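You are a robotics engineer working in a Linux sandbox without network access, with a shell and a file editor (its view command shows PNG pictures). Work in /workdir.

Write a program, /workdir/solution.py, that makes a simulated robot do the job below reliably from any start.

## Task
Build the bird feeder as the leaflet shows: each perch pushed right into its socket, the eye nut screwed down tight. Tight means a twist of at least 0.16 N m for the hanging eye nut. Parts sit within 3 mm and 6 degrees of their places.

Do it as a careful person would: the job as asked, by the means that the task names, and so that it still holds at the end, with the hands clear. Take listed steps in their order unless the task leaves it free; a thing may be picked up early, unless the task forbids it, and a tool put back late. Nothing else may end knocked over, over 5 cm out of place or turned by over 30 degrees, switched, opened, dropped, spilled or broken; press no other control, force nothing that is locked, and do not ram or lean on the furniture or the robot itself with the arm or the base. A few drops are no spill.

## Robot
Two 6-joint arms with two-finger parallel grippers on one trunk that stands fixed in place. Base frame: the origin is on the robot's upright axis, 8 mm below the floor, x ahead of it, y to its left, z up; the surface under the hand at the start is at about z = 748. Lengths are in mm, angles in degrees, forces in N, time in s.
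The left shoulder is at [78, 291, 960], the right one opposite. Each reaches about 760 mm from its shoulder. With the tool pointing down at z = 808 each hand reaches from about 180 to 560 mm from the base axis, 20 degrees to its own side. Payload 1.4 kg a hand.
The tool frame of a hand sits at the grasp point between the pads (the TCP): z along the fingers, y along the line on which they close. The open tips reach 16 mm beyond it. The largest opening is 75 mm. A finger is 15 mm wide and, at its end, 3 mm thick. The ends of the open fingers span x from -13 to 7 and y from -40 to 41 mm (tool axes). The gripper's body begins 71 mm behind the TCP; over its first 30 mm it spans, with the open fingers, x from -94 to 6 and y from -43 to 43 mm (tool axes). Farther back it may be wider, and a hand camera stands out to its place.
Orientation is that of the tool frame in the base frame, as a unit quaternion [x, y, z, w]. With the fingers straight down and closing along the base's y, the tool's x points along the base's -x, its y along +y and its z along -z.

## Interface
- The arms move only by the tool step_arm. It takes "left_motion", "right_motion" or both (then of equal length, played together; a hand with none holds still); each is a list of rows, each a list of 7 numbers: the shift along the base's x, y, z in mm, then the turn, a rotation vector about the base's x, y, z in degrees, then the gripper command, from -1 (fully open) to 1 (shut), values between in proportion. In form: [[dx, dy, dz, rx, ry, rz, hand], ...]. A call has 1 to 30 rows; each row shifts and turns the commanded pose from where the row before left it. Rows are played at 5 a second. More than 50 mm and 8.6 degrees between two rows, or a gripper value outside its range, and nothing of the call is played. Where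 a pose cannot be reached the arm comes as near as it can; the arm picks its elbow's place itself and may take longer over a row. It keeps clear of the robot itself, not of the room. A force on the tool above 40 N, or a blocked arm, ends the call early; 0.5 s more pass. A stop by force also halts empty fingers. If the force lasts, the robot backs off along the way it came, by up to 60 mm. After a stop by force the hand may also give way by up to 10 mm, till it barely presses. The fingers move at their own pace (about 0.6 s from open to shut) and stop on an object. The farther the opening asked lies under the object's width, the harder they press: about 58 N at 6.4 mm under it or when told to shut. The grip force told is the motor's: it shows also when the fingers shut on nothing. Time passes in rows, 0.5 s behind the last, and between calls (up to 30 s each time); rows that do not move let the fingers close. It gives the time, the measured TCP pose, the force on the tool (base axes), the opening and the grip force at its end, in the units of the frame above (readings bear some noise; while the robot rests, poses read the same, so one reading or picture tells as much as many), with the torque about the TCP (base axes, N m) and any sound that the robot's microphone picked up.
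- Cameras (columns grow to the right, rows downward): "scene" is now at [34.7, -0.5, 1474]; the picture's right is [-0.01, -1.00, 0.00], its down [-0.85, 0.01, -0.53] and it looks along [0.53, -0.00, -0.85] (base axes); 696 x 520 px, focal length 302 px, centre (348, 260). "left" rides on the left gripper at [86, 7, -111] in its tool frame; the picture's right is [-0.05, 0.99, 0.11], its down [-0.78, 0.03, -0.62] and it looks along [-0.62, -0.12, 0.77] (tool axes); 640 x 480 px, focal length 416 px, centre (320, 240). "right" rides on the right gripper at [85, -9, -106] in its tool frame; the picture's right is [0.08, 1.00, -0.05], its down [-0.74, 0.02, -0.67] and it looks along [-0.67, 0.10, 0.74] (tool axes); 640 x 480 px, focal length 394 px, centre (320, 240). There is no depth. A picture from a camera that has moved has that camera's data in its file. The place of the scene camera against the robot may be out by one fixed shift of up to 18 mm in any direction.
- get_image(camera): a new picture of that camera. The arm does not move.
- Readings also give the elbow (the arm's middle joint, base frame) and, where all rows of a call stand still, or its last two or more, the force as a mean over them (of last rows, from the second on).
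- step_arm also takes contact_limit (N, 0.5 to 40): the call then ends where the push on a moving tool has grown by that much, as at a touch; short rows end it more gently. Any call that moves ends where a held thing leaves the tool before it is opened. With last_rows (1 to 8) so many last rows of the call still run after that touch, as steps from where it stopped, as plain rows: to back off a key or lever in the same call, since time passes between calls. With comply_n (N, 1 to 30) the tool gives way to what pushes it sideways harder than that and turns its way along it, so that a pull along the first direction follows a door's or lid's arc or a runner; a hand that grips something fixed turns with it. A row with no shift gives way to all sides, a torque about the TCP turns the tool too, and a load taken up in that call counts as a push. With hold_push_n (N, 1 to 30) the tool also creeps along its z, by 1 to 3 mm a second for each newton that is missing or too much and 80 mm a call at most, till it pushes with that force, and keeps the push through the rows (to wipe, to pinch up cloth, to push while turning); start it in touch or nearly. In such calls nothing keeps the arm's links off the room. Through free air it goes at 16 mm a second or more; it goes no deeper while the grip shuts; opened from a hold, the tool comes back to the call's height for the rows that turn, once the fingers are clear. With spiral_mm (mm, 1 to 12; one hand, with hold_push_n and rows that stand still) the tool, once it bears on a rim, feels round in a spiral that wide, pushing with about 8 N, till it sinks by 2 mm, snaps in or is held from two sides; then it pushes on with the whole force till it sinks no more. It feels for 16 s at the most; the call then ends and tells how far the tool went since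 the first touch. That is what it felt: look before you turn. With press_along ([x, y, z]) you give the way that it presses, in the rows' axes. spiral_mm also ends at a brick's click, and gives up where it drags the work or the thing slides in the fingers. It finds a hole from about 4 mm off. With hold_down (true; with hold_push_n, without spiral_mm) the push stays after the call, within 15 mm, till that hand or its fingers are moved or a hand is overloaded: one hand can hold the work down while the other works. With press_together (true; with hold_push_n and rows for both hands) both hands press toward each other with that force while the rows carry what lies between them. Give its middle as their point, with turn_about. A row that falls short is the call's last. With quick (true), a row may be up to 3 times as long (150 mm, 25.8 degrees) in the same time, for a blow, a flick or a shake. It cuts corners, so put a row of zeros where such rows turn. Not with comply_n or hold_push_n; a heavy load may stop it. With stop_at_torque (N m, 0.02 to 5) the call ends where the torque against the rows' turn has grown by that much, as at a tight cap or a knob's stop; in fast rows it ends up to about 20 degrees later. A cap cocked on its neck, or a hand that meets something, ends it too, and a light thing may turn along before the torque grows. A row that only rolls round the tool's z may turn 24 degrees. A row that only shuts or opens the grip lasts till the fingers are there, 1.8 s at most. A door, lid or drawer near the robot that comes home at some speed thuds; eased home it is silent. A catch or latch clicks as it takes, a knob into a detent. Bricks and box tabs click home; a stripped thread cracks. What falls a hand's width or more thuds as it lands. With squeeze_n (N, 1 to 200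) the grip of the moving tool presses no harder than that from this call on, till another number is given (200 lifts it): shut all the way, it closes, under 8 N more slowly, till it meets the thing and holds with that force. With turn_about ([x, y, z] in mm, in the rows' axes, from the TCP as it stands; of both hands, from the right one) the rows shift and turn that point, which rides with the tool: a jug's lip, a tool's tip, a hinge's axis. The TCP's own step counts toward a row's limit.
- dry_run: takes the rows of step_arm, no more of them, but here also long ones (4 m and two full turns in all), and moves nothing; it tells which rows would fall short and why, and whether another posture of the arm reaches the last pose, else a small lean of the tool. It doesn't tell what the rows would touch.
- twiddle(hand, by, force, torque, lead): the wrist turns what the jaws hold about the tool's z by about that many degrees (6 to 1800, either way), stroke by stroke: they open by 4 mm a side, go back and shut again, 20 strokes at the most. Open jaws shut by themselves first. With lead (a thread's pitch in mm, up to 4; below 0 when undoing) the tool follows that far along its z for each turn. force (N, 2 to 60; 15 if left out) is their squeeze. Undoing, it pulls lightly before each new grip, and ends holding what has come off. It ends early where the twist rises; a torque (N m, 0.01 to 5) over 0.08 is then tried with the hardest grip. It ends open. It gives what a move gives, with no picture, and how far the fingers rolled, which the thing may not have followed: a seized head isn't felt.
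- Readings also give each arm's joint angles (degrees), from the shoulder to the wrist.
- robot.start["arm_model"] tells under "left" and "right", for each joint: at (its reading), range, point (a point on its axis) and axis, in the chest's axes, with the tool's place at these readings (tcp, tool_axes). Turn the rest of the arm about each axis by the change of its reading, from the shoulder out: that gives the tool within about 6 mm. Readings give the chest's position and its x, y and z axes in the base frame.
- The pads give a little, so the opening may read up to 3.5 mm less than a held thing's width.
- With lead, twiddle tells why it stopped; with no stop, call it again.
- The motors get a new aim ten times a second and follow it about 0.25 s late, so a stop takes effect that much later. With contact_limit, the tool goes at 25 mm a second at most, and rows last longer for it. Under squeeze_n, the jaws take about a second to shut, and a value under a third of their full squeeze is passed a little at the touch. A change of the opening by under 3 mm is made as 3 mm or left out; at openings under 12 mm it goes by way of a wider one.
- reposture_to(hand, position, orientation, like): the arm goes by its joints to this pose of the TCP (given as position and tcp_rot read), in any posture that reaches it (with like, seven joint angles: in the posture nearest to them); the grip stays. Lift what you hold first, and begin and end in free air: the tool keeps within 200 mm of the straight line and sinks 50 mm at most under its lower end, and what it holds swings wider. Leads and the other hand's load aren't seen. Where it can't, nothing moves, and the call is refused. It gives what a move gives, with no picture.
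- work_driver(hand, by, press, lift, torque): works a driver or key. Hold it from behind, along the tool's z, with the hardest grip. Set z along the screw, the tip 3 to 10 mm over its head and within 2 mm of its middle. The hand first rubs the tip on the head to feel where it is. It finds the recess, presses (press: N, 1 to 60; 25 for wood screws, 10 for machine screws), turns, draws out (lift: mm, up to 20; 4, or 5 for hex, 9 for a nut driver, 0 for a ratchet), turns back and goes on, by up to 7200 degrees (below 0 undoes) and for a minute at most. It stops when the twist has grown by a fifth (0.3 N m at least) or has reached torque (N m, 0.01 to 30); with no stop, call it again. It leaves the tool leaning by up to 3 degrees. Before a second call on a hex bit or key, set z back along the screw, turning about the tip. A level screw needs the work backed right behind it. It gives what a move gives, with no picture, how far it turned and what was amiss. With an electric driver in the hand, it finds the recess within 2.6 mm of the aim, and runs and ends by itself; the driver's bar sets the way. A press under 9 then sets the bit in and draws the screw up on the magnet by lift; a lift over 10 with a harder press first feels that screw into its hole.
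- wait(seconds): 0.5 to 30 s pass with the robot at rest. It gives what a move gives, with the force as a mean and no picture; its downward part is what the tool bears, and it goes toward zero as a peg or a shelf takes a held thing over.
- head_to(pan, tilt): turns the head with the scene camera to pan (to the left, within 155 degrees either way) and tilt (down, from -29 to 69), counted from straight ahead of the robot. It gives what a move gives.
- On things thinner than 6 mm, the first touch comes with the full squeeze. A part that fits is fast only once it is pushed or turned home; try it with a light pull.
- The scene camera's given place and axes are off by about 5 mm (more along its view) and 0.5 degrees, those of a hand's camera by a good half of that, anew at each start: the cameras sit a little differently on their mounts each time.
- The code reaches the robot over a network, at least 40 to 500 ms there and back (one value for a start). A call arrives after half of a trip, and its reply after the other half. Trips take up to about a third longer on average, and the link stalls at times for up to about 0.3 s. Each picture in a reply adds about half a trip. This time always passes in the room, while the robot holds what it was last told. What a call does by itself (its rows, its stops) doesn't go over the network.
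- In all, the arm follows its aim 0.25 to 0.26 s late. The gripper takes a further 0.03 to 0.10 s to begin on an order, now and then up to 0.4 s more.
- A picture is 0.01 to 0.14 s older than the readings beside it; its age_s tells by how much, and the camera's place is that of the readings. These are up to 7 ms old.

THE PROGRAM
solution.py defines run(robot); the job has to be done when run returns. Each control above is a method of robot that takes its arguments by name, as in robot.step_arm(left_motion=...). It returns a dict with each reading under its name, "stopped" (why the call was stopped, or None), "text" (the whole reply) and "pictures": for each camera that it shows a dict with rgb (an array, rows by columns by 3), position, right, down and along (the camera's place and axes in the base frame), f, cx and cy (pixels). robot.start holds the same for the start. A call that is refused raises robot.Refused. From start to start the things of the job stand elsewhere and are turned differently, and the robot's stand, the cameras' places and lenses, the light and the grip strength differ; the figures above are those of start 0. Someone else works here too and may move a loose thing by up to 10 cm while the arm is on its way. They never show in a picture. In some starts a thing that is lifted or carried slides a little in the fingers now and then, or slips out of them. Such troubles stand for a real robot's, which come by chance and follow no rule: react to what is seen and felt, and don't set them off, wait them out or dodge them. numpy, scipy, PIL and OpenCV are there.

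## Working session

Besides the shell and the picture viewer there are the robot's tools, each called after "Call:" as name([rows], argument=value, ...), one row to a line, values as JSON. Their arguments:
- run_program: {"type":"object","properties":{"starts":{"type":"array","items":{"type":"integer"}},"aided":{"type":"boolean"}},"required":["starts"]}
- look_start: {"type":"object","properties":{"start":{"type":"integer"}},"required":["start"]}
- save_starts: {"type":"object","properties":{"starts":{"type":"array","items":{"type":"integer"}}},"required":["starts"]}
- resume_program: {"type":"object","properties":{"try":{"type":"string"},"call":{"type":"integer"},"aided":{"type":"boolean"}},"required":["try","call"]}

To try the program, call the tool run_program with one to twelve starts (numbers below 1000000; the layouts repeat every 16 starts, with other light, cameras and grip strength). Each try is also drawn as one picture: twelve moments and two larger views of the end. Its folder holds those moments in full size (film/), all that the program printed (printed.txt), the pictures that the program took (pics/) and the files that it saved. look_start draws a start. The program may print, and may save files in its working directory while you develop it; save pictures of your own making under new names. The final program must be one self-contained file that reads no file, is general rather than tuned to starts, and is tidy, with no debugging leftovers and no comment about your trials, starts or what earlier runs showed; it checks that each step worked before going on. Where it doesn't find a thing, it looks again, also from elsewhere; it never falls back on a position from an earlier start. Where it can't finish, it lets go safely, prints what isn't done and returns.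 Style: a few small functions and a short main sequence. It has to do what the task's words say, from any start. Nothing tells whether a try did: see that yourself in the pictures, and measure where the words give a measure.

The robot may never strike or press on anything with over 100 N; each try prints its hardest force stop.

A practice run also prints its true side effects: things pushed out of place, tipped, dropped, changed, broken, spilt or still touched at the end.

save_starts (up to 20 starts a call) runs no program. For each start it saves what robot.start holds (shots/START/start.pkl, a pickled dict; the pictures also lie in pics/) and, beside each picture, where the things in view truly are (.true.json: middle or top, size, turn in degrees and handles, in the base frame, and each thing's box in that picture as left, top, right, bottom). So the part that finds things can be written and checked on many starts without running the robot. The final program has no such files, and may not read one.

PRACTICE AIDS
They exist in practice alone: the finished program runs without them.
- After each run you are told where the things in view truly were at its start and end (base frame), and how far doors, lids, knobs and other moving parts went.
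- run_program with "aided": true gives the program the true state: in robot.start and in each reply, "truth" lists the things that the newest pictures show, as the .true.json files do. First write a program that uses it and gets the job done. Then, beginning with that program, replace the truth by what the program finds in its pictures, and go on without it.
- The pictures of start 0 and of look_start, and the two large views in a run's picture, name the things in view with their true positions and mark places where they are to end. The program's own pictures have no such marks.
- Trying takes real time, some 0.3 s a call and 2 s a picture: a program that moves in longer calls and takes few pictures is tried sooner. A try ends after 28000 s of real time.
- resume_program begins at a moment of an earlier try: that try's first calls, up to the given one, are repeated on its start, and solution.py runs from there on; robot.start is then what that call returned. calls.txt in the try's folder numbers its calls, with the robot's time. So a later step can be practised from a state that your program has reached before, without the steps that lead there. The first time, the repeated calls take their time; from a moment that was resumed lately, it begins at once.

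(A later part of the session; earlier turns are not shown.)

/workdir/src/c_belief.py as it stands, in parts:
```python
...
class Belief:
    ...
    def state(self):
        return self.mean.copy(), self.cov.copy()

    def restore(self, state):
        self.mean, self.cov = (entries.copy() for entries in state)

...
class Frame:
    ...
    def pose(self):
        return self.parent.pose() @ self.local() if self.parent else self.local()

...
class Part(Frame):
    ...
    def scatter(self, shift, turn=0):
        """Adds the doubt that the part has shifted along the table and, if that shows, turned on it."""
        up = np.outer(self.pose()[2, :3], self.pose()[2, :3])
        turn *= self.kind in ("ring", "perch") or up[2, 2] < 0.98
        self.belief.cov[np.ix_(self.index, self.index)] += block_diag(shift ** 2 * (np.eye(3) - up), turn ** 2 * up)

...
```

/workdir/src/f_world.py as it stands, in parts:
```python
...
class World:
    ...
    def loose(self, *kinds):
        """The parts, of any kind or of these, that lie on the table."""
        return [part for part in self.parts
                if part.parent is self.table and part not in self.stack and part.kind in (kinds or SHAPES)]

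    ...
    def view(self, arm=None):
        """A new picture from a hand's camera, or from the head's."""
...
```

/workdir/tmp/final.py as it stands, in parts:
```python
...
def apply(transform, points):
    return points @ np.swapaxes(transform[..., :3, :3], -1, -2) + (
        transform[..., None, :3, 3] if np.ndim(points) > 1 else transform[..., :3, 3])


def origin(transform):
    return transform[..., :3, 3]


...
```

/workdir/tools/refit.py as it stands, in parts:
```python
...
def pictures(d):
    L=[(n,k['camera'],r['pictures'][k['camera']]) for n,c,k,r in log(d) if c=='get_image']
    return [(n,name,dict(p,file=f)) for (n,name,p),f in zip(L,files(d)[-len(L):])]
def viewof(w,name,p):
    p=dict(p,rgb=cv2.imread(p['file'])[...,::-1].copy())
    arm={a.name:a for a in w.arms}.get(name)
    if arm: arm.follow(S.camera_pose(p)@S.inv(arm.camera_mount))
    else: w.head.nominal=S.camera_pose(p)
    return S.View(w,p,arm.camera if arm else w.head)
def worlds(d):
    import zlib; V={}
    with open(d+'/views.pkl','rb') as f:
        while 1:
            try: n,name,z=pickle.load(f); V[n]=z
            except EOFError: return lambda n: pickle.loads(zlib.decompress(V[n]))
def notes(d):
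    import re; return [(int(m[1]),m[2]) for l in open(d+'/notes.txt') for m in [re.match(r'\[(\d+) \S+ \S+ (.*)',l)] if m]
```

```bash
cd /workdir && export OMP_NUM_THREADS=1 PYTHONPATH=$PYTHONPATH:/workdir && cat > tmp/a.py <<'E'
import sys,re,collections; sys.path.insert(0,'/workdir/tools'); from refit import *
R=collections.defaultdict(list)
for d in sorted(glob.glob('/workdir/runs/039_*'))[int(sys.argv[1])::2]:
    N=notes(d); W=worlds(d); P={n:(name,p) for n,name,p in pictures(d)}
    for i,(n,t) in enumerate(N):
        if not t.startswith('grip '): continue
        kind=t.split()[1]; v2,v1=[m for m in sorted(P,reverse=True) if m<=n][:2]; res=[]
        for v in (v1,v2):
            w=W(v); view=viewof(w,*P[v]); arm=view.camera.parent
            c=[p for p in w.loose(kind) if S.norm(S.origin(p.pose())-S.origin(arm.pose()))<125]
            if not c: break
            tip=S.apply(arm.pose(),np.array([0,0,80. if v==v1 else 20])); p=min(c,key=lambda p:S.norm(S.origin(p.pose())-tip)); st=w.belief.state()
            res.append(S.fit(view,p))
            if v==v1: a=S.origin(S.inv(arm.pose())@p.pose()); w.belief.restore(st); p.scatter(9,11); res.append(S.fit(view,p)); res.append(S.norm(a-S.origin(S.inv(arm.pose())@p.pose())))
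        if len(res)==4: print(kind,*[f'{x:.2f}' if x is not None else '0.00N' for x in res],d[-2:],v1)
E
(python tmp/a.py 0 > tmp/o0.txt 2>&1 &  python tmp/a.py 1 > tmp/o1.txt 2>&1; wait); cat tmp/o0.txt tmp/o1.txt | sort | awk '{n[$1]++; if(n[$1]<=4 || $4>2 || $5<0.62) print}'
```

```text
cone 0.83 0.81 0.75 0.77 55 32
cone 0.90 0.87 0.85 0.86 53 32
cone 0.90 0.90 0.14 0.96 49 32
cone 0.91 0.88 0.01 0.94 59 33
lid 0.86 0.85 0.08 0.79 48 439
lid 0.91 0.89 0.46 0.81 60 550
lid 0.91 0.91 0.11 0.82 51 421
lid 0.94 0.92 0.33 0.87 49 406
nut 0.66 0.65 0.07 0.71 48 512
nut 0.67 0.58 2.37 0.63 51 487
nut 0.68 0.65 0.52 0.71 55 583
nut 0.71 0.71 0.37 0.68 48 528
perch 0.00 0.88 5.78 0.93 53 300
perch 0.59 0.93 15.86 0.00 53 353
perch 0.67 0.93 15.86 0.92 53 165
perch 0.84 0.87 0.44 0.87 60 247
perch 0.85 0.85 0.15 0.00 56 150
perch 0.90 0.00 20.66 0.82 63 223
perch 0.96 0.97 0.09 0.00 55 353
ring 0.80 0.80 0.05 0.94 63 137
ring 0.81 0.79 0.13 0.87 59 118
ring 0.84 0.85 0.13 0.88 51 69
ring 0.85 0.84 0.04 0.91 62 79
roof 0.96 0.96 0.01 0.94 48 478
roof 0.96 0.96 0.06 0.96 55 485
roof 0.96 0.96 0.12 0.96 49 444
roof 0.97 0.97 0.00 0.96 51 448
tube 0.69 0.70 0.23 0.81 59 273
tube 0.71 0.64 1.17 0.65 48 208
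tube 0.72 0.00 1.84 0.88 49 196
tube 0.72 0.70 0.04 0.85 51 210
```

```bash
cd /workdir; ls; wc -l src/*.py; ls runs | tail -30
```

```text
ed.py
exp.py
pics
runs
shots
solution.py
src
start0
tmp
tools
   114 src/a_geometry.py
   143 src/b_shapes.py
   102 src/c_belief.py
   164 src/d_arm.py
   218 src/e_vision.py
    95 src/f_world.py
   289 src/g_motion.py
   324 src/h_handling.py
    91 src/i_stack.py
   233 src/j_perch.py
    93 src/k_nut.py
   195 src/l_detect.py
    62 src/m_survey.py
    96 src/z_main.py
  2219 total
034_start25
034_start31
035_start25
036_start20
036_start21
036_start22
036_start23
036_start24
036_start26
036_start27
036_start28
036_start29
036_start30
036_start34
036_start41
037_start22
038_start23
039_start48
039_start49
039_start50
039_start51
039_start52
039_start53
039_start55
039_start56
039_start59
039_start60
039_start62
039_start63
040_start56
```

```bash
cd /workdir; cat src/h_handling.py
```

```text
# ---------------------------------------------------------------- taking and placing parts

# How a part is held: the fingertips' height, how much higher they may be at full stretch, how deep they reach past
# its axis, its width, the jaws' opening around it, its weight, and how far the fingers lean while it is built in.
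Hold = namedtuple("Hold", "height headroom depth width opening weight pitches", defaults=[(46, 52, 55, 58, 61, 64)])
HOLDS = {
    "base": Hold(35, 0, 11, 6, 30, 0, (58, 61, 64)),
    "cone": Hold(20.5, 8, 11, 15, 35, 0.3),
    "ring": Hold(32, 8, 15, 58, 75, 1.6),
    "tube": Hold(28, 11, 15, 58, 75, 0.45),
    "lid": Hold(13.5, 3.5, 10, 18, 38, 0.5),
    "roof": Hold(23, 5, 11, 23, 43, 0.8),
    "nut": Hold(3.5, 0, 8, 20, 62, 0.6, (60, 68, 76)),
    "perch": Hold(0, 0, 6.5, 8, 19, 0.05, (16, 24, 32, 40)),
}
# The turns of a part that make no difference to its place.
TURNS = {kind: spin(Z, np.arange(0, 360, 10)) for kind in SHAPES} | {
    "ring": spin(Z, (0, 180)), "perch": (spin(X, np.arange(0, 360, 15))[:, None] @ spin(Z, (0, 180))).reshape(-1, 4, 4)}
# The height, tilt and roll with which parts can rest on the table.
STANCES = {"nut": [(13.9, 106, 0)], "perch": [(4, 0, 0)], "cone": [(0, 0, 0), (20.1, 112, 0)],
           "tube": [(0, 0, 0), (28.9, 90, 0)], "ring": [(0, 0, 0), (28.8, 90, -22), (28.8, 90, 22)]}
IN_HAND = np.array([1.3, 1.3, 1.3, 2.5, 2.5, 2.5])


def backed(tools, length):
    return tools @ slide(Z, -length)


def raised(tools, height):
    return slide(Z, height) @ tools


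def poised(kind, tools):
    """The tool poses from which the last stretch to these grips begins."""
    if kind != "perch":
        return backed(tools, 22)
    return pose(14 * unit(Z - tools[..., 2:3, 1] * tools[..., :3, 1])) @ tools


def carrying(arm, place):
    """The tool pose at which the arm's load is at this place."""
    return place @ inv(arm.load.local())


def crossing(heading, pitch, height, depth):
    """Tool poses whose fingers cross a part's z axis at this height and end so deep behind it."""
    return slide(Z, height) @ aimed(heading, pitch) @ slide(Z, depth - 16)


def upright_grips(heading, pitch, height, depth):
    """Like crossing, for the height of the fingers' lowest corner."""
    return crossing(heading, pitch, height + depth * np.cos(pitch * RAD) + 5.5 * abs(np.sin(pitch * RAD)), depth)


def building_grips(world, kind):
    """Tool poses in a part's frame: a row for each of its turns, a column for each style of grip."""
    height, depth = HOLDS[kind].height * world.scale, HOLDS[kind].depth
    offset, pitch = grid({"ring": np.arange(-90, 90, 10), "perch": (-15, -10, -4, 4)}.get(kind, [0]), HOLDS[kind].pitches)
    if kind == "perch":
        return TURNS[kind][:, None] @ slide(X, offset) @ crossing(0, pitch, height, depth)
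    return TURNS[kind][:, None] @ (crossing if kind == "nut" else upright_grips)(offset, pitch, height, depth)


def carrying_grips(world, part, stretch):
    """Tool poses in the frame of a part that is only to be shifted; with stretch they reach farther but are less sure."""
    if part.kind == "nut":
        heading, pitch = grid((-15, 0, 15, 75, 105, 165, 180, 195, 255, 285) if stretch else (90, 270), (0, 20, 35, 45, 50))
        middle = slide(Y, (-22 + 14 * abs(np.sin(heading * RAD))) * world.scale)
        return inv(stances(world, "nut")[0]) @ middle @ upright_grips(heading, pitch, 1, 8)
    if part.kind == "perch":
        return crossing(*grid((0, 180), (0, 20, 40)), 0, 7)
    hold = HOLDS[part.kind]
    pitches = (-112, -90, -55, -40, 40, 52, 62, 90, 112) if tipped(part) else (0, 20, 40, 52, *range(56, 68, 1 if stretch else 4))
    height, depth = hold.height + stretch * hold.headroom, hold.depth + stretch * (6 - hold.depth)
    return upright_grips(*grid(np.arange(0, 360, 10), pitches), height * world.scale, depth)


def stances(world, kind):
    """The poses in which a part can rest on the table at its origin: the usual one, then those after a fall."""
    heights, tilts, rolls = np.transpose(STANCES.get(kind, [(0, 0, 0)]))
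    return slide(Z, heights * world.scale) @ spin(X, tilts) @ spin(Z, rolls)


def tipped(part):
    return part.pose()[2, 2] < 0.7


def scenery(world, *ignore):
    """Points on everything but the arms and the ignored parts."""
    return np.vstack([part.cloud() for part in world.parts if part not in ignore] + [world.fixtures])


def taking_ease(world, arm, part, place, grips):
    tools = place @ grips
    stages = [tools, poised(part.kind, tools), backed(tools, 70), raised(tools, 45)]
    return ease(world, arm, stages, scenery(world, part), HOLDS[part.kind].opening)


def placing_poses(stages, grips):
    """The tool poses that take a part through its stages and then leave it."""
    return [stage @ grips for stage in stages] + [backed(stages[-1] @ grips, 70)]


def wanted_grips(world, arm, kind, stages, points):
    """The grips with which an arm can take a part through these stages, and how easily."""
    grips = building_grips(world, kind)
    worth = ease(world, arm, placing_poses(stages, grips.reshape(-1, 4, 4)), points, HOLDS[kind].opening)
    worth = worth.reshape(len(grips), -1).max(0)
    return grips[:, worth > 0].reshape(-1, 4, 4), np.tile(worth[worth > 0], len(grips))


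def best_turn(world, arm, stages, grip, points):
    """The turn of the load with which it goes through its stages most easily."""
    turns = TURNS[arm.load.kind]
    return turns[ease(world, arm, placing_poses(stages, turns @ grip), points, HOLDS[arm.load.kind].opening).argmax()]


def best_grip(world, part, place, wanted):
    """Score, arm and grip for taking a part from a place. wanted gives each arm's grips and their worth."""
    best = 0, None, None
    for arm, (grips, worth) in wanted.items():
        if len(grips):
            if part.kind == "perch" and origin(place)[2] < world.level + 9:
                grips = backed(grips, 5.6 / np.maximum(-(place @ grips)[:, 2, 2], 0.6))
            taking = taking_ease(world, arm, part, place, grips)
            score = np.minimum(taking, worth) + 0.1 * (taking + worth) * (np.minimum(taking, worth) > 0)
            score *= world.rng.uniform(1 - 0.15 * world.retries, 1, len(score))
            if score.max() > best[0]:
                best = score.max(), arm, grips[score.argmax()]
    return best


def free_places(world, part, count):
    """Some poses in which the part could lie on the table, well away from everything else."""
    spots = box(np.arange(240, 700, 10), np.arange(-500, 501, 10), [0])
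    radius = np.ptp(CLOUDS[part.kind], axis=0).max() / 2
    gaps = cKDTree(scenery(world, part)[:, :2]).query(spots[:, :2])[0] - radius
    spots = spots[(gaps > 22) & (((spots + Z) @ world.area.T).max(1) < -radius / 2)]
    if not len(spots):
        return []
    places = world.table.pose() @ pose(world.rng.choice(spots, count), np.outer(world.rng.uniform(0, 360, count), Z))
    return places @ world.rng.choice(stances(world, part.kind)[:None if tipped(part) else 1], count)


def clasp(world, arm, part, grip, squeeze):
    """Shuts the jaws on a part; grip is the tool's pose in the part's frame."""
    arm.grip, loose = HOLDS[part.kind].opening, part in world.loose()
    travel(world, arm, arm.solve(backed(part.pose() @ grip, 70))[0])
    if loose and part.kind == "perch":
        part.lay(part.pose(), 2)
    elif loose:
        part.scatter(2, 4)
    view = world.view(arm)
    if (fit_all(view, world.parts)[part] or 0) < 0.55 and loose:
        world.lose(part)
        detect(view, part, 1.8)
        raise Trouble(f"the {part.kind} is not where it was")
    settle(world, arm, poised(part.kind, part.pose() @ grip), 3)
    look(world, arm, [part])
    reached = settle(world, arm, part.pose() @ grip) < 4.5
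    if reached:
        on_table = apply(arm.pose(), FINGER[0].corners)[:, 2].min() < world.level + 3
        if on_table:
            bear(world, {arm: -2 * Z}, 2)
        set_jaws(world, arm, 0, squeeze_n=squeeze)
        if on_table:
            bear(world, {arm: 0}, 2)
    note("grip", part.kind, arm.opening, difference(part.pose() @ grip, arm.pose()))
    if not reached or arm.opening < HOLDS[part.kind].width * world.scale - 4:
        let_go(world, arm, part.kind)
        if loose or reached and part not in world.stack:
            world.lose(part)
        raise Trouble(f"the jaws missed the {part.kind}")


def let_go(world, arm, kind):
    arm.lag.carry(0)
    bear(world, {arm: 0}, 3)
    set_jaws(world, arm, HOLDS[kind].opening)
    glide(world, arm, backed(arm.pose(), 70))


def grasp(world, arm, part, grip):
    """Takes hold of a part in order to move it."""
    tool = part.pose() @ grip
    make_way(world, world.other(arm), body_cloud(arm, [tool, backed(tool, 70), raised(tool, 45)]))
    clasp(world, arm, part, grip, 40 if part.kind == "perch" else 25)
    part.put(arm, part.pose(), IN_HAND)
    arm.load = part
    arm.lag.carry(HOLDS[part.kind].weight)
    centre_load(arm)


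def lift(world, arm):
    """Draws the load out of a socket, up off the rod, or just clear of the table."""
    offset = origin(arm.load.pose()) - world.stack[0].point(0, 0, ROD_TOP + 25)
    if arm.load.kind == "perch" and norm(offset[:2]) < 95 and origin(arm.load.pose())[2] > world.level + 12:
        glide(world, arm, slide(unit(offset * (1, 1, 0)), 100 - norm(offset[:2])) @ arm.pose(), 4)
    if offset[2] < 0:
        glide(world, arm, raised(arm.pose(), -offset[2] if norm(offset[:2]) < 25 else 45))


def centre_load(arm):
    """Tells the belief that the jaws keep the axis of their load in the plane midway between them."""
    local, axis = arm.load.local(), X if arm.load.kind == "perch" else Z
    points = np.outer(origin(inv(local)) @ axis + np.array([-30, 30]), axis)
    jacobian = np.zeros((2, len(arm.belief.mean)))
    jacobian[:, arm.load.index] = np.c_[[local[1, :3]] * 2, np.cross(points, local[1, :3]) * RAD]
    arm.belief.observe(jacobian, -apply(local, points)[:, 1], (1, 1))


def release(world, arm, place, parent=None, spread=None):
    """Lets go of the load, which is then at about this place, on another part or on the table."""
    part, arm.load = arm.load, None
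    if parent:
        part.put(parent, place, spread)
    else:
        part.lay(place, 3)
    let_go(world, arm, part.kind)


def set_down(world, arm, place):
    """Puts the load down at a place on the table."""
    make_way(world, world.other(arm), body_cloud(arm, [carrying(arm, place), backed(carrying(arm, place), 70)]))
    travel(world, arm, arm.solve(carrying(arm, raised(place, 45)))[0])
    look(world, arm)
    glide(world, arm, carrying(arm, raised(place, -2)), 5)
    release(world, arm, place)
    look(world, arm)


def relay(world, part, rating):
    """Carries a part to the place on the table that rating likes best."""
    for stretch in (0, 1, 1.3):
        grips = carrying_grips(world, part, stretch)
        scores = {arm: taking_ease(world, arm, part, part.pose(), grips) for arm in world.arms}
        easiest = np.max(list(scores.values()))
        if easiest > 0:
            break
    takers = {arm: (grips[score > 0], 12 * score[score > 0] / easiest) for arm, score in scores.items()}
    plans = []
    for place in free_places(world, part, 400):
        score, arm, grip = best_grip(world, part, place, takers)
        if score > 0:
            plans.append((min(score, rating(place)) * (1 + 2 * (place[2, 2] > 0.7)), arm, grip, place))
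        if sum(plan[0] > 6 for plan in plans) > 8:
            break
    score, arm, grip, place = max(plans, key=lambda plan: plan[0], default=[0] * 4)
    if score <= 0:
        raise Trouble(f"there is no way to shift the {part.kind}")
    note("RELAY", part.kind, score, arm.name, origin(place), azimuth(place[:3, 0]), len(plans))
    grasp(world, arm, part, grip)
    lift(world, arm)
    set_down(world, arm, place)


def fetch(world, part, wanted):
    """Gets a part into a hand by one of the wanted grips, by way of another place if need be."""
    for _ in range(3):
        score, arm, grip = best_grip(world, part, part.pose(), wanted)
        if score > 0:
            note("FETCH", part.kind, score, arm.name, azimuth((part.pose() @ grip)[:3, 2]), np.arccos(-grip[2, 2]) / RAD)
            grasp(world, arm, part, grip)
            lift(world, arm)
            return arm, grip
        relay(world, part, lambda place: best_grip(world, part, place, wanted)[0])
    raise Trouble(f"the {part.kind} cannot be taken the right way")


def watch(world, arm):
    """Looks with both hands at the feeder, and at the load, which may have slid."""

    def unsettle(doubt):
        arm.load.loosen(doubt * IN_HAND)
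        centre_load(arm)

    views = [world.view(eye) for eye in (arm, world.other(arm))]
    if not seek_stack(world, views):
        raise Trouble("the feeder is not where it was")
    if arm.load.kind == "perch":
        seek(views[::-1], [arm.load], unsettle, (0.3, 2, 5) if len(views[1].edges(arm.load)) > 60 else [0.3])
    else:
        seek(views, [arm.load], unsettle, (0.3, 2, 5))
    note("watch", world.belief.mean[arm.load.index])


def line_up(world, arm, place, lead, way, tolerance):
    """Brings the load to 5 mm short of place(), until its lead point is seen to lie on the line along way."""
    for attempt in range(6):
        settle(world, arm, carrying(arm, slide(way, -5) @ place()), 1.3)
        watch(world, arm)
        miss = apply(place(), lead) - apply(arm.load.pose(), lead)
        note("line up", miss)
        if norm(np.cross(miss, way)) < tolerance * (1 + attempt / 4):
            break


def enter(world, arm, place, lead, way, tolerance):
    """Feels the load, lead point first, into an opening that it meets at place() on its way."""

    def depth():
        return (apply(arm.load.pose(), lead) - apply(place(), lead)) @ way

    for _ in range(5):
        line_up(world, arm, place, lead, way, tolerance)
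        settle(world, arm, carrying(arm, slide(way, 2.5) @ place()), tries=1)
        note("thrust", depth())
        bear(world, {arm: 2 * way}, 3)
        for radius in (2, 4):
            note("pressed", depth())
            if depth() < 4:
                stir(world, arm, way, radius)
        bear(world, {arm: 0}, 2)
        note("entered", depth(), apply(arm.load.pose(), lead) - apply(place(), lead))
        if depth() > 3.3:
            watch(world, arm)
            if depth() > 2.5 and norm(np.cross(apply(arm.load.pose(), lead) - apply(place(), lead), way)) < 5:
                return
        glide(world, arm, slide(way, -6 - depth()) @ arm.pose(), 4)
        world.stack[0].scatter(0.5)
        watch(world, arm)
    raise Trouble(f"the {arm.load.kind} does not go in")
```

```bash
cd /workdir; cat src/a_geometry.py src/b_shapes.py src/c_belief.py src/d_arm.py
```

```text
"""Builds the bird feeder: cone, ring, perches, tube, ring, perches, tube, lid, roof, eye nut.

One Kalman filter holds the errors of both arms and the cameras together with the poses of all
parts. It is fed by fitting the parts' outlines to the pictures. All planning is done in the
true frame and turned into the arms' own readings at the last moment. Units: mm, degrees, N.
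"""
from collections import namedtuple
from contextlib import suppress

import cv2
import numpy as np
from scipy.linalg import block_diag
from scipy.spatial import ConvexHull, cKDTree
from scipy.spatial.transform import Rotation

X, Y, Z = np.eye(3)
RAD = np.pi / 180
inv, norm = np.linalg.inv, np.linalg.norm


class Trouble(Exception):
    """A step that did not work and cannot be made good where it was noticed."""


class Slip(Trouble):
    """The jaws have lost their hold."""


# ---------------------------------------------------------------- geometry

def pose(shift=(0, 0, 0), turn=(0, 0, 0)):
    """Rigid transforms from shifts and rotation vectors."""
    shift, turn = np.broadcast_arrays(np.asarray(shift, float), np.asarray(turn, float))
    result = np.zeros(shift.shape[:-1] + (4, 4))
    matrices = Rotation.from_rotvec(turn.reshape(-1, 3) * RAD).as_matrix()
    result[..., :3, :3] = matrices.reshape(turn.shape + (3,))
    result[..., :3, 3] = shift
    result[..., 3, 3] = 1
    return result


def quaternion_pose(shift, quaternion):
    return pose(shift, Rotation.from_quat(quaternion).as_rotvec() / RAD)


def spin(axis, angle):
    return pose(turn=np.multiply.outer(angle, axis))


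def slide(axis, length):
    return pose(np.multiply.outer(length, axis))


def apply(transform, points):
    return points @ np.swapaxes(transform[..., :3, :3], -1, -2) + (
        transform[..., None, :3, 3] if np.ndim(points) > 1 else transform[..., :3, 3])


def origin(transform):
    return transform[..., :3, 3]


def difference(goal, start):
    """Shift and rotation vector, in base axes, that lead from one pose to another."""
    turn = Rotation.from_matrix(goal[..., :3, :3] @ np.swapaxes(start[..., :3, :3], -1, -2))
    return np.concatenate([origin(goal) - origin(start), turn.as_rotvec() / RAD], -1)


def nudged(start, step):
    """The inverse of difference."""
    result = spin(1, step[..., 3:]) @ start
    result[..., :3, 3] = origin(start) + step[..., :3]
    return result


def adjoint(frame):
    """Maps a small motion in a frame's own axes to a twist about the base origin."""
    axes = frame[:3, :3]
    return np.block([[axes, np.cross(origin(frame), axes.T).T * RAD], [0 * axes, axes * RAD]])


def azimuth(vector):
    return np.arctan2(vector[..., 1], vector[..., 0]) / RAD


def wrap(angle, period=360):
    return (angle + period / 2) % period - period / 2


def unit(vectors):
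    return vectors / (norm(vectors, axis=-1, keepdims=True) + 1e-12)


def grid(*ranges):
    return [values.ravel() for values in np.meshgrid(*ranges, indexing="ij")]


def box(*ranges):
    return np.array(grid(*ranges), float).T


def subdivided(corners, counts):
    return np.vstack([np.linspace(a, b, count + 1)[1:] for a, b, count in zip(corners, corners[1:], counts)])


def thinned(points, step):
    return points[np.unique(np.rint(points / step), axis=0, return_index=True)[1]]


def aimed(heading, pitch):
    """Tool orientation with level jaws, leaning forward from straight down by pitch."""
    return spin(Z, heading) @ spin(Y, 180 - np.asarray(pitch, float))


# ---------------------------------------------------------------- shapes

class Solid:
    """A body of revolution, given by its (radius, height) outline."""

    def __init__(self, outline, frame=np.eye(4)):
        self.outline, self.frame = np.array(outline, float), frame
        self.low, (self.radius, self.high) = self.outline[:, 1].min() - 1, self.outline.max(0) + 1
        section = np.zeros((int(4 * (self.high - self.low)) + 2, int(4 * self.radius) + 2), np.uint8)
        cv2.fillPoly(section, [np.rint(4 * (self.outline - (0, self.low))).astype(np.int32)], 1)
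        self.section = cv2.erode(section, np.ones((3, 3), np.uint8))

    def revolve(self, planar, angles):
        """(radius, height) vectors turned to the given angles, in the part's axes."""
        radius, height, angles = np.broadcast_arrays(*np.transpose(planar), angles)
        return np.c_[radius * np.cos(angles), radius * np.sin(angles), height] @ self.frame[:3, :3].T

    def cloud(self, step=9):
        """Points all over the surface."""
        points = []
        for a, b in zip(self.outline, np.roll(self.outline, -1, 0)):
            for corner in np.linspace(a, b, int(norm(b - a) / step) + 1, endpoint=False):
                count = int(2 * np.pi * corner[0] / step) + 3
                points.append(self.revolve(corner, np.arange(count) * 2 * np.pi / count))
        return np.vstack(points) + origin(self.frame)

    def hides(self, points, eye):
        """Which of the points this solid hides from the eye."""
        points, eye = apply(inv(self.frame), points), apply(inv(self.frame), eye)
        rays = unit(eye - points) + 1e-9
        a, b = (rays[:, :2] ** 2).sum(1), (points[:, :2] * rays[:, :2]).sum(1)
        root = np.sqrt(np.maximum(b * b - a * ((points[:, :2] ** 2).sum(1) - self.radius ** 2), 0))
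        caps = np.sort((np.array([self.low, self.high]) - points[:, 2:]) / rays[:, 2:])
        near = np.maximum(np.maximum((-b - root) / a, caps[:, 0]), 0.3)
        far = np.minimum(np.minimum((-b + root) / a, caps[:, 1]), norm(eye - points, axis=1))
        hit = far > near
        depths = near[hit, None] + (far - near)[hit, None] * np.linspace(0, 1, 60) ** 1.5
        samples = points[hit, None] + depths[..., None] * rays[hit, None]
        rows = np.rint(4 * (samples[..., 2] - self.low)).astype(int)
        hit[hit] = self.section[rows, np.rint(4 * norm(samples[..., :2], axis=2)).astype(int)].any(1)
        return hit

    def edges(self, eye, step):
        """Rows of point, tangent, outward normal and 1 (silhouette) or 0 (crease) seen from the eye."""
        eye = apply(inv(self.frame), eye)
        reach, bearing = np.hypot(*eye[:2]) + 1e-9, np.arctan2(eye[1], eye[0])
        sides = np.roll(self.outline, -1, 0) - self.outline
        normals = unit(sides[:, ::-1] * (1, -1))
        rows = []
        for i, (radius, height) in enumerate(self.outline):
            angles = np.linspace(0, 2 * np.pi, max(12, int(2 * np.pi * radius / step)), endpoint=False)
            before, after = (n[0] * (reach * np.cos(angles - bearing) - radius) + n[1] * (eye[2] - height) > 0
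                             for n in (normals[i - 1], normals[i]))
            silhouette = (before != after) & (sides[i - 1] @ normals[i] > 0)
            keep = (silhouette | before & after & (normals[i - 1] @ normals[i] < 0.8)) & (radius > 0)
            rows.append(np.c_[self.revolve((radius, height), angles), self.revolve((1, 0), angles + np.pi / 2),
                              self.revolve(normals[i - 1] + normals[i], angles), silhouette][keep])
            graze = (radius - normals[i, 1] * (eye[2] - height) / max(normals[i, 0], 1e-6)) / reach
            count = int(norm(sides[i]) / step + 0.7)
            if normals[i, 0] > 0.05 and abs(graze) < 1 and count:
                along = self.outline[i] + np.outer((np.arange(count) + 0.5) / count, sides[i])
                for angle in bearing + np.arccos(graze) * np.array([1, -1]):
                    angles = np.full(count, angle)
                    rows.append(np.c_[self.revolve(along, angles), self.revolve(unit(sides[i]), angles),
                                      self.revolve(normals[i], angles), np.ones(count)])
        rows = np.vstack(rows)
        rows[:, :3] += origin(self.frame)
        return rows


# The kit at nominal size; the true size is estimated as one common scale.
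ROD_TOP, SOCKET_HEIGHT, SOCKET_MOUTH, SOCKET_FLOOR, PERCH_HALF, EYE_HEIGHT = 247, 15.7, 48, 30, 35, 28.5
REST_HEIGHT = 15.7
SOCKET = [(0, 28.6), (7.7, 28.6), (7.7, SOCKET_MOUTH), (5.5, SOCKET_MOUTH), (4.2, 46.1),
          (4.2, SOCKET_FLOOR), (0, SOCKET_FLOOR)]
EYE = [(13 + 3.1 * np.cos(a), 3.1 * np.sin(a)) for a in np.arange(0, 360, 36) * RAD]
SHAPES = {
    "base": [Solid([(0, 0), (68.8, 0), (69.7, 0.8), (69.7, 11.4), (65.9, 11.4), (65.9, 3.9), (28.7, 3.9),
                    (28.7, 10.9), (25.3, 10.9), (25.3, 3.9), (0, 3.9)]),
             Solid([(0, 3.9), (3, 3.9), (3, 229), (2.7, 229.5), (2.7, ROD_TOP), (0, ROD_TOP)])],
    "cone": [Solid([(3.6, 0), (20.5, 0), (20.5, 3), (7.4, 20), (7.4, 34.8), (3.6, 34.8)])],
    "ring": [Solid([(21.8, 0), (23.9, 0), (25, 1), (25, 6.6), (28.8, 6.6), (28.8, 50.8), (25, 50.8), (25, 56.4),
                    (23.9, 57.9), (21.8, 57.9)]),
             Solid(SOCKET, pose(SOCKET_HEIGHT * Z, 90 * Y)), Solid(SOCKET, pose(SOCKET_HEIGHT * Z, -90 * Y))],
    "tube": [Solid([(25.6, 0), (28.9, 0), (28.9, 49.5), (25.6, 49.5)])],
    "lid": [Solid([(3.4, 0), (23.3, 0), (24.1, 0.6), (24.1, 7.2), (28.8, 7.2), (28.8, 11.4), (8.8, 11.9),
                   (8.8, 23.7), (3.4, 23.7)])],
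    "roof": [Solid([(3.5, 19.9), (57, 0), (59.9, 0), (59.9, 2.6), (11.3, 21.8), (11.3, 35.4), (3.5, 35.4)])],
    "perch": [Solid([(0, -PERCH_HALF), (3, -PERCH_HALF), (4, -33.3), (4, 33.3), (3, PERCH_HALF), (0, PERCH_HALF)],
                    spin(Y, 90))],
    "nut": [Solid([(2.8, 0), (9.8, 0), (9.8, 16.3), (0, 16.3), (0, 12), (2.8, 12)]),
            Solid(EYE, pose(EYE_HEIGHT * Z, 90 * X))],
}
CLOUDS = {kind: thinned(np.vstack([solid.cloud() for solid in solids]), 5) for kind, solids in SHAPES.items()}


class Hull:
    """A convex piece of the robot, or of what it carries."""

    def __init__(self, *points):
        hull = ConvexHull(np.vstack(points))
        self.corners = hull.points[hull.vertices]
        self.planes = np.unique(hull.equations.round(3), axis=0).astype(np.float32)
        faces = hull.points[hull.simplices]
        self.cloud = thinned(np.linspace(faces, np.roll(faces, 1, 1), 16).reshape(-1, 3), 20)

    def distance(self, frames, points):
        """A lower bound on the distance to the points, for the piece in each of the frames."""
        reach = apply(frames, self.corners)
        near = points[((points > reach.min((0, 1)) - 60) & (points < reach.max((0, 1)) + 60)).all(1)]
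        planes = self.planes @ inv(frames).astype(np.float32)
        gaps = planes @ np.c_[near, np.ones(len(near))].T.astype(np.float32)
        return gaps.max(1).min(1, initial=60)

    def hides(self, points, eye):
        """Which of the points this piece hides from the eye."""
        samples = np.linspace(points, eye, 60)[2:]
        return ((samples @ self.planes[:, :3].T + self.planes[:, 3]).max(2) < 0.3).any(0)


def finger_edges():
    """Edge rows, as a solid gives them, for the wide open fingers in the hand's own camera."""
    corners = [(-42, 39.6, -23.9), (-9.8, 38, 13), (-4.2, 38, 16), (5, 38, 16), (6.2, 40.6, 15.5), (5.7, 45.9, -11.5), (5.7, 57, -38)]
    points = subdivided(corners, (24, 3, 6, 2, 12, 14))
    rows = np.c_[points, np.gradient(points, axis=0), points - points.mean(0), np.ones(len(points))]
    return np.vstack([rows, rows * ([1, -1, 1] * 3 + [1])])


LOADS = {kind: Hull(box(*np.transpose([cloud.min(0), cloud.max(0)])) * 1.03) for kind, cloud in CLOUDS.items()}
KNUCKLE = [(6, 0, -15), (6, 9, -15), (-34, 0, -15), (-34, 4, -15), (-24, 11, -15), (-8, 11, -15)]
FINGER = [Hull(box((-4.5, 5.5), (0, 3), [16]), box([-10], (0, 3), [13]), KNUCKLE),
          Hull(KNUCKLE, box([6], (0, 24), (-50, -66)), box((-64, -28), (0, 37), [-52]), box((-94, -28), (0, 37), [-66]))]
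PALM = [Hull(box((-94, 6), (-43, 43), (-65, -101))), Hull(box((-78, -10), (-34, 34), (-101, -200)))]
LENS = Hull(box((-14, 14), (-14, 14), (-27, 2)))
BOOM = Hull(box([-15], (-12, 12), (-115, -140)), box([95], (-20, 20), (-120, -135)))
UPPER_ARM = Hull(box((-40, 40), (-45, 45), (80, 300)))
FOREARM = Hull(box((-95, 35), (-45, 45), (-35, 60)), box((-95, -25), (-45, 45), [280]))
WRIST = Hull(box((-65, 45), (-40, 40), (-30, 110)))
PLATFORM = np.vstack([box([165], np.arange(-470, 471, 20), np.arange(755, 896, 20)),
                      box([85, 105, 125, 145], np.arange(-470, 471, 20), [895]),
                      box([60], (-40, 0, 40), np.arange(910, 1400, 30))])


# ---------------------------------------------------------------- the estimate

class Belief:
    """Mean and covariance of everything that is uncertain."""

    def __init__(self, size=158):
        self.mean, self.cov, self.used = np.zeros(size), np.zeros((size, size)), 0

    def add(self, spread):
        index = np.arange(self.used, self.used + len(spread))
        self.used += len(spread)
        self.fade(index, spread, 0)
        return index

    def fade(self, index, spread, keep):
        """Lets entries drift toward zero with the given spread; keep = 0 forgets them wholly."""
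        self.mean[index] *= keep
        self.cov[index] *= keep
        self.cov[:, index] *= keep
        self.cov[index, index] += (1 - keep ** 2) * np.square(spread)

    def state(self):
        return self.mean.copy(), self.cov.copy()

    def restore(self, state):
        self.mean, self.cov = (entries.copy() for entries in state)

    def gain(self, jacobian, information):
        spread = jacobian @ self.cov @ jacobian.T
        return self.cov @ jacobian.T @ inv(np.eye(len(spread)) + information @ spread)

    def tighten(self, jacobian, information):
        self.cov -= self.gain(jacobian, information) @ information @ jacobian @ self.cov
        self.cov = (self.cov + self.cov.T) / 2

    def observe(self, jacobian, misfit, noise):
        information = np.diag(1 / np.square(noise))
        self.mean = self.mean + self.gain(jacobian, information) @ information @ misfit
        self.tighten(jacobian, information)


class Frame:
    """An uncertain pose that rides on its parent frame."""

    def __init__(self, belief, parent, place, spread):
        self.belief, self.index = belief, belief.add(spread)
        self.put(parent, place, spread)

    def put(self, parent, place, spread):
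        """Forgets what was known: the frame is now at about this place in the base frame."""
        self.parent, self.nominal = parent, inv(parent.pose()) @ place if parent else place
        self.belief.fade(self.index, spread, 0)

    def loosen(self, spread):
        self.belief.cov[self.index, self.index] += np.square(spread)

    def local(self):
        return self.nominal @ pose(*self.belief.mean[self.index].reshape(2, 3))

    def pose(self):
        return self.parent.pose() @ self.local() if self.parent else self.local()

    def jacobian(self):
        """The frame's twist for each entry of the belief."""
        result = self.parent.jacobian() if self.parent else np.zeros((6, len(self.belief.mean)))
        result[:, self.index] = adjoint(self.pose())
        return result


class Part(Frame):
    def __init__(self, world, kind, place, spread):
        super().__init__(world.belief, world.table, place, spread)
        self.kind, self.world = kind, world

    def shape(self):
        """The transform from the nominal shape to the base frame."""
        return self.pose() @ np.diag([self.world.scale] * 3 + [1])

    def point(self, *local):
        return apply(self.shape(), np.array(local, float))

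    def cloud(self):
        return apply(self.shape(), CLOUDS[self.kind])

    def scatter(self, shift, turn=0):
        """Adds the doubt that the part has shifted along the table and, if that shows, turned on it."""
        up = np.outer(self.pose()[2, :3], self.pose()[2, :3])
        turn *= self.kind in ("ring", "perch") or up[2, 2] < 0.98
        self.belief.cov[np.ix_(self.index, self.index)] += block_diag(shift ** 2 * (np.eye(3) - up), turn ** 2 * up)

    def lay(self, place, doubt):
        """The part now lies at about this place: on the table or, for a perch, perhaps on its rest."""
        world, steady = self.world, abs(place[2, 2]) > 0.98 or self.kind == "nut"
        spread = [0.03] * 6 if steady else (1, 1, 1, 3, 3, 3 + 7 * (self.kind == "ring"))
        if self.kind == "perch":
            height, askew = REST_HEIGHT if place[2, 3] > world.level + 9 else 4, 1 + 4 * (world.retries in (2, 4))
            place = pose(np.r_[place[:2, 3], world.level + height * world.scale], azimuth(place[:3, 0]) * Z)
            spread = (10, 0, 0.7 * askew, 0, askew, 0)
        self.put(world.table, place, spread)
        self.scatter(doubt, 2 * doubt)


# ---------------------------------------------------------------- the arms

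JOINT_AXES = np.array([Z, Y, Y, Y, X, Z])
JOINT_SHIFTS = np.array([(0, 0, 0), (20, 0, 0), (0, 0, 264), (-60, 0, 245), (0, 0, 74), (0, 0, 0)])
JOINT_LIMITS = np.array([(-140, -85, 18, -88, -88, -118), (140, 118, 170, 88, 88, 118)])
WRIST_TO_TCP = pose((44, 0, 166.4))
MASSES = [(1, (0, 0, 132), 1.3), (2, (-30, 0, 122), 1.0), (3, (0, 0, 37), 0.4), (5, (4, 0, 66), 1.0)]
BACKLASH = np.array([0.12, 0, 0, 0, 0.06, 0.02])
JOINT_PLAY = (0.06, 0.05, 0.06, 0.1, 0.1, 0.1)
STIFFNESS = np.array([80, 80, 80, 10, 10, 10]) * RAD * 1000
WIDE_OPEN, TCP_ERROR = 75, 6


def link_frames(shoulder, joints):
    """The frames of the six links and of the tool."""
    frames = [shoulder]
    for i in range(6):
        frames.append(frames[-1] @ pose(JOINT_SHIFTS[i], np.multiply.outer(joints[..., i], JOINT_AXES[i])))
    return frames[1:] + [frames[-1] @ WRIST_TO_TCP]


def joint_angles(shoulder, tools):
    """Joint angles for tool poses, and by how many mm each pose lies inside the arm's reach."""
    wrist = inv(shoulder) @ tools @ inv(WRIST_TO_TCP)
    pan = azimuth(origin(wrist))
    planar = spin(Z, -pan) @ wrist
    euler = Rotation.from_matrix(planar[..., :3, :3].reshape(-1, 3, 3)).as_euler("YXZ", degrees=True)
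    pitch, yaw, roll = (angle.reshape(np.shape(pan)) for angle in euler.T)
    out = planar[..., 0, 3] - 20 - 74 * np.sin(pitch * RAD)
    up = planar[..., 2, 3] - 74 * np.cos(pitch * RAD)
    upper, fore, span = 264, np.hypot(60, 245), np.hypot(out, up)
    bend = np.arccos(np.clip((span ** 2 - upper ** 2 - fore ** 2) / (2 * upper * fore), -1, 1))
    lift = (np.arctan2(out, up) - np.arctan2(fore * np.sin(bend), upper + fore * np.cos(bend))) / RAD
    elbow = (bend + np.arctan2(60, 245)) / RAD
    return np.stack([pan, lift, elbow, wrap(pitch - lift - elbow), yaw, roll], -1), upper + fore - span


def gravity_torques(joints):
    frames = link_frames(np.eye(4), joints)
    torques = np.zeros(np.shape(joints))
    for link, centre, mass in MASSES:
        for i in range(1, min(link, 4) + 1):
            lever = apply(frames[link], np.array(centre)) - origin(frames[i])
            torques[..., i] += (np.cross(lever, -0.0098 * mass * Z) * (frames[i][..., :3, :3] @ JOINT_AXES[i])).sum(-1)
    return torques


def levers(frames, point):
    """How fast each joint moves the point, in mm a radian."""
    return np.stack([np.cross(frame[..., :3, :3] @ axis, point - origin(frame))
                     for frame, axis in zip(frames, JOINT_AXES)], -2)


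def yielding(joints, force):
    """By how much the joints' commands must lead for the tool to exert this force."""
    frames = link_frames(np.eye(4), joints)
    return (levers(frames, origin(frames[-1])) * force[..., None, :]).sum(-1) / STIFFNESS


class Lag(Belief):
    """Learns how far the soft joints stay behind their commands, from weight and from friction."""
    LOCAL = np.array([0.03, 0.1, 0.1, 0.2, 0.1, 0.06])
    SCATTER = np.array([0.3, 0.4, 0.6, 0.7, 0.5, 0.5])

    def __init__(self):
        super().__init__(25)
        self.local = self.add(self.LOCAL)
        self.add([0, 0.04, 0.03, 0.2, 0.2, 0] + [0.06] * 6 + [0, 0.015, 0, 0, 0, 0])
        self.mean[12:24] = [0.22, 0.2, 0.2, 0.35, 0.35, 0.3] + [0, 0.06, 0.04, 0, 0, 0]
        self.weight = self.add([0])

    def carry(self, weight):
        self.fade(self.weight, [0.2 * weight], 0)
        self.mean[self.weight] = weight

    def slopes(self, joints, sides):
        torques = gravity_torques(joints)
        terms = np.broadcast_arrays(1, torques, sides, sides * abs(torques))
        return np.concatenate([term[..., None] * np.eye(6) for term in terms] + [yielding(joints, Z)[..., None]], -1)

    def predict(self, joints, sides):
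        """The lag at these angles for joints that slide upward (side 1) or downward (-1)."""
        return self.slopes(joints, sides) @ self.mean

    def learn(self, joints, sides, lag, noise):
        self.observe(self.slopes(joints, sides), (lag - self.predict(joints, sides)).clip(-1, 1), noise * self.SCATTER)


def camera_pose(picture):
    axes = Rotation.from_matrix(np.transpose([picture[key] for key in ("right", "down", "along")]))
    return pose(picture["position"], axes.as_rotvec() / RAD)


class Arm:
    """One arm: what it reads, what it was told, and where its links truly are."""
    kind = "hand"

    def __init__(self, belief, name, start):
        self.belief, self.name, self.load, self.posture = belief, name, None, None
        self.mount = pose((60, 300 if name == "left" else -300, 960))
        self.shoulder = Frame(belief, None, self.mount, (25, 25, 25, 0.5, 0.9, 0.3))
        self.offsets = belief.add((0.5, 0.7, 0.7, 2.5, 2.5, 2.5))
        self.sag = belief.add((0, 0.03, 0.03, 0.25, 0.3, 0))
        belief.mean[self.sag] = (0, 0.05, 0.03, 0.3, 0.5, 0)
        self.play = belief.add(JOINT_PLAY)
        self.aim = self.reading(start)
        self.joints, self.slack, self.lag = joint_angles(self.mount, self.aim)[0], np.zeros(6), Lag()
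        self.command, self.force, self.grip, self.opening = self.joints, np.zeros(3), WIDE_OPEN, WIDE_OPEN
        self.camera_mount = inv(self.aim) @ camera_pose(start["pictures"][name])
        self.camera = Frame(belief, self, self.pose() @ self.camera_mount, (2.5, 2.5, 3.5, 0.3, 0.3, 0.3))
        belief.tighten((inv(adjoint(self.pose())) @ self.jacobian())[:3], np.eye(3) / TCP_ERROR ** 2)

    def reading(self, reply):
        return quaternion_pose(reply[self.name + "_position"], reply[self.name + "_tcp_rot"])

    def follow(self, tool):
        """Takes in a new reading of the tool's pose."""
        joints = joint_angles(self.mount, tool)[0]
        self.slack = np.clip(self.slack - (joints - self.joints), -BACKLASH, BACKLASH)
        self.belief.fade(self.play, JOINT_PLAY, np.exp(-norm(joints - self.joints) / 25))
        self.lag.fade(self.lag.local, Lag.LOCAL, np.exp(-norm(joints - self.joints) / 150))
        self.joints = joints

    def errors(self, joints):
        mean = self.belief.mean
        return mean[self.offsets] + mean[self.sag] * gravity_torques(joints) + mean[self.play] + self.slack

    def links(self, joints):
        return link_frames(self.shoulder.pose(), joints + self.errors(joints))

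    def pose(self):
        return self.links(self.joints)[-1]

    shape = pose

    def jacobian(self):
        result = self.shoulder.jacobian()
        twists = np.array([adjoint(link)[:, 3:] @ axis for link, axis in zip(self.links(self.joints), JOINT_AXES)]).T
        result[:, self.offsets] = result[:, self.play] = twists
        result[:, self.sag] = twists * gravity_torques(self.joints)
        return result

    def solve(self, tools):
        """The readings at which the tool truly has these poses, and the room to the arm's limits."""
        (joints, reach), (bare, bare_reach) = (joint_angles(shoulder, tools) for shoulder in (self.shoulder.pose(), self.mount))
        joints = joints - self.errors(joints - self.errors(joints))
        rooms = [np.minimum(angles - JOINT_LIMITS[0], JOINT_LIMITS[1] - angles).min(-1) for angles in (joints, bare)]
        return joints, np.min([rooms[0], reach, rooms[1] + 2, bare_reach], 0)

    def twist(self, reply):
        """The torque on the tool about the upright. The robot reckons it with the joints as read, not as they are."""
        read, true = (np.c_[levers(links, origin(links[-1])) / 1000, [link[:3, :3] @ axis for link, axis in zip(links, JOINT_AXES)]]
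                      for links in (link_frames(self.mount, self.joints), self.links(self.joints)))
        return np.linalg.solve(true, read @ np.r_[reply[self.name + "_contact_force"], reply[self.name + "_torque"]])[5]

    def pieces(self, joints, opening):
        """The convex pieces of arm and hand with their frames; the four finger pieces come first."""
        links = self.links(joints)
        tool = links[-1]
        jaws = [tool @ np.diag([1, side, 1, 1]) @ slide(Y, opening / 2) for side in (1, -1)]
        return ([(hull, jaw) for hull in FINGER for jaw in jaws] + [(hull, tool) for hull in PALM + [BOOM]]
                + [(LENS, tool @ self.camera_mount), (WRIST, links[3]), (FOREARM, links[2]), (UPPER_ARM, links[1])])
```

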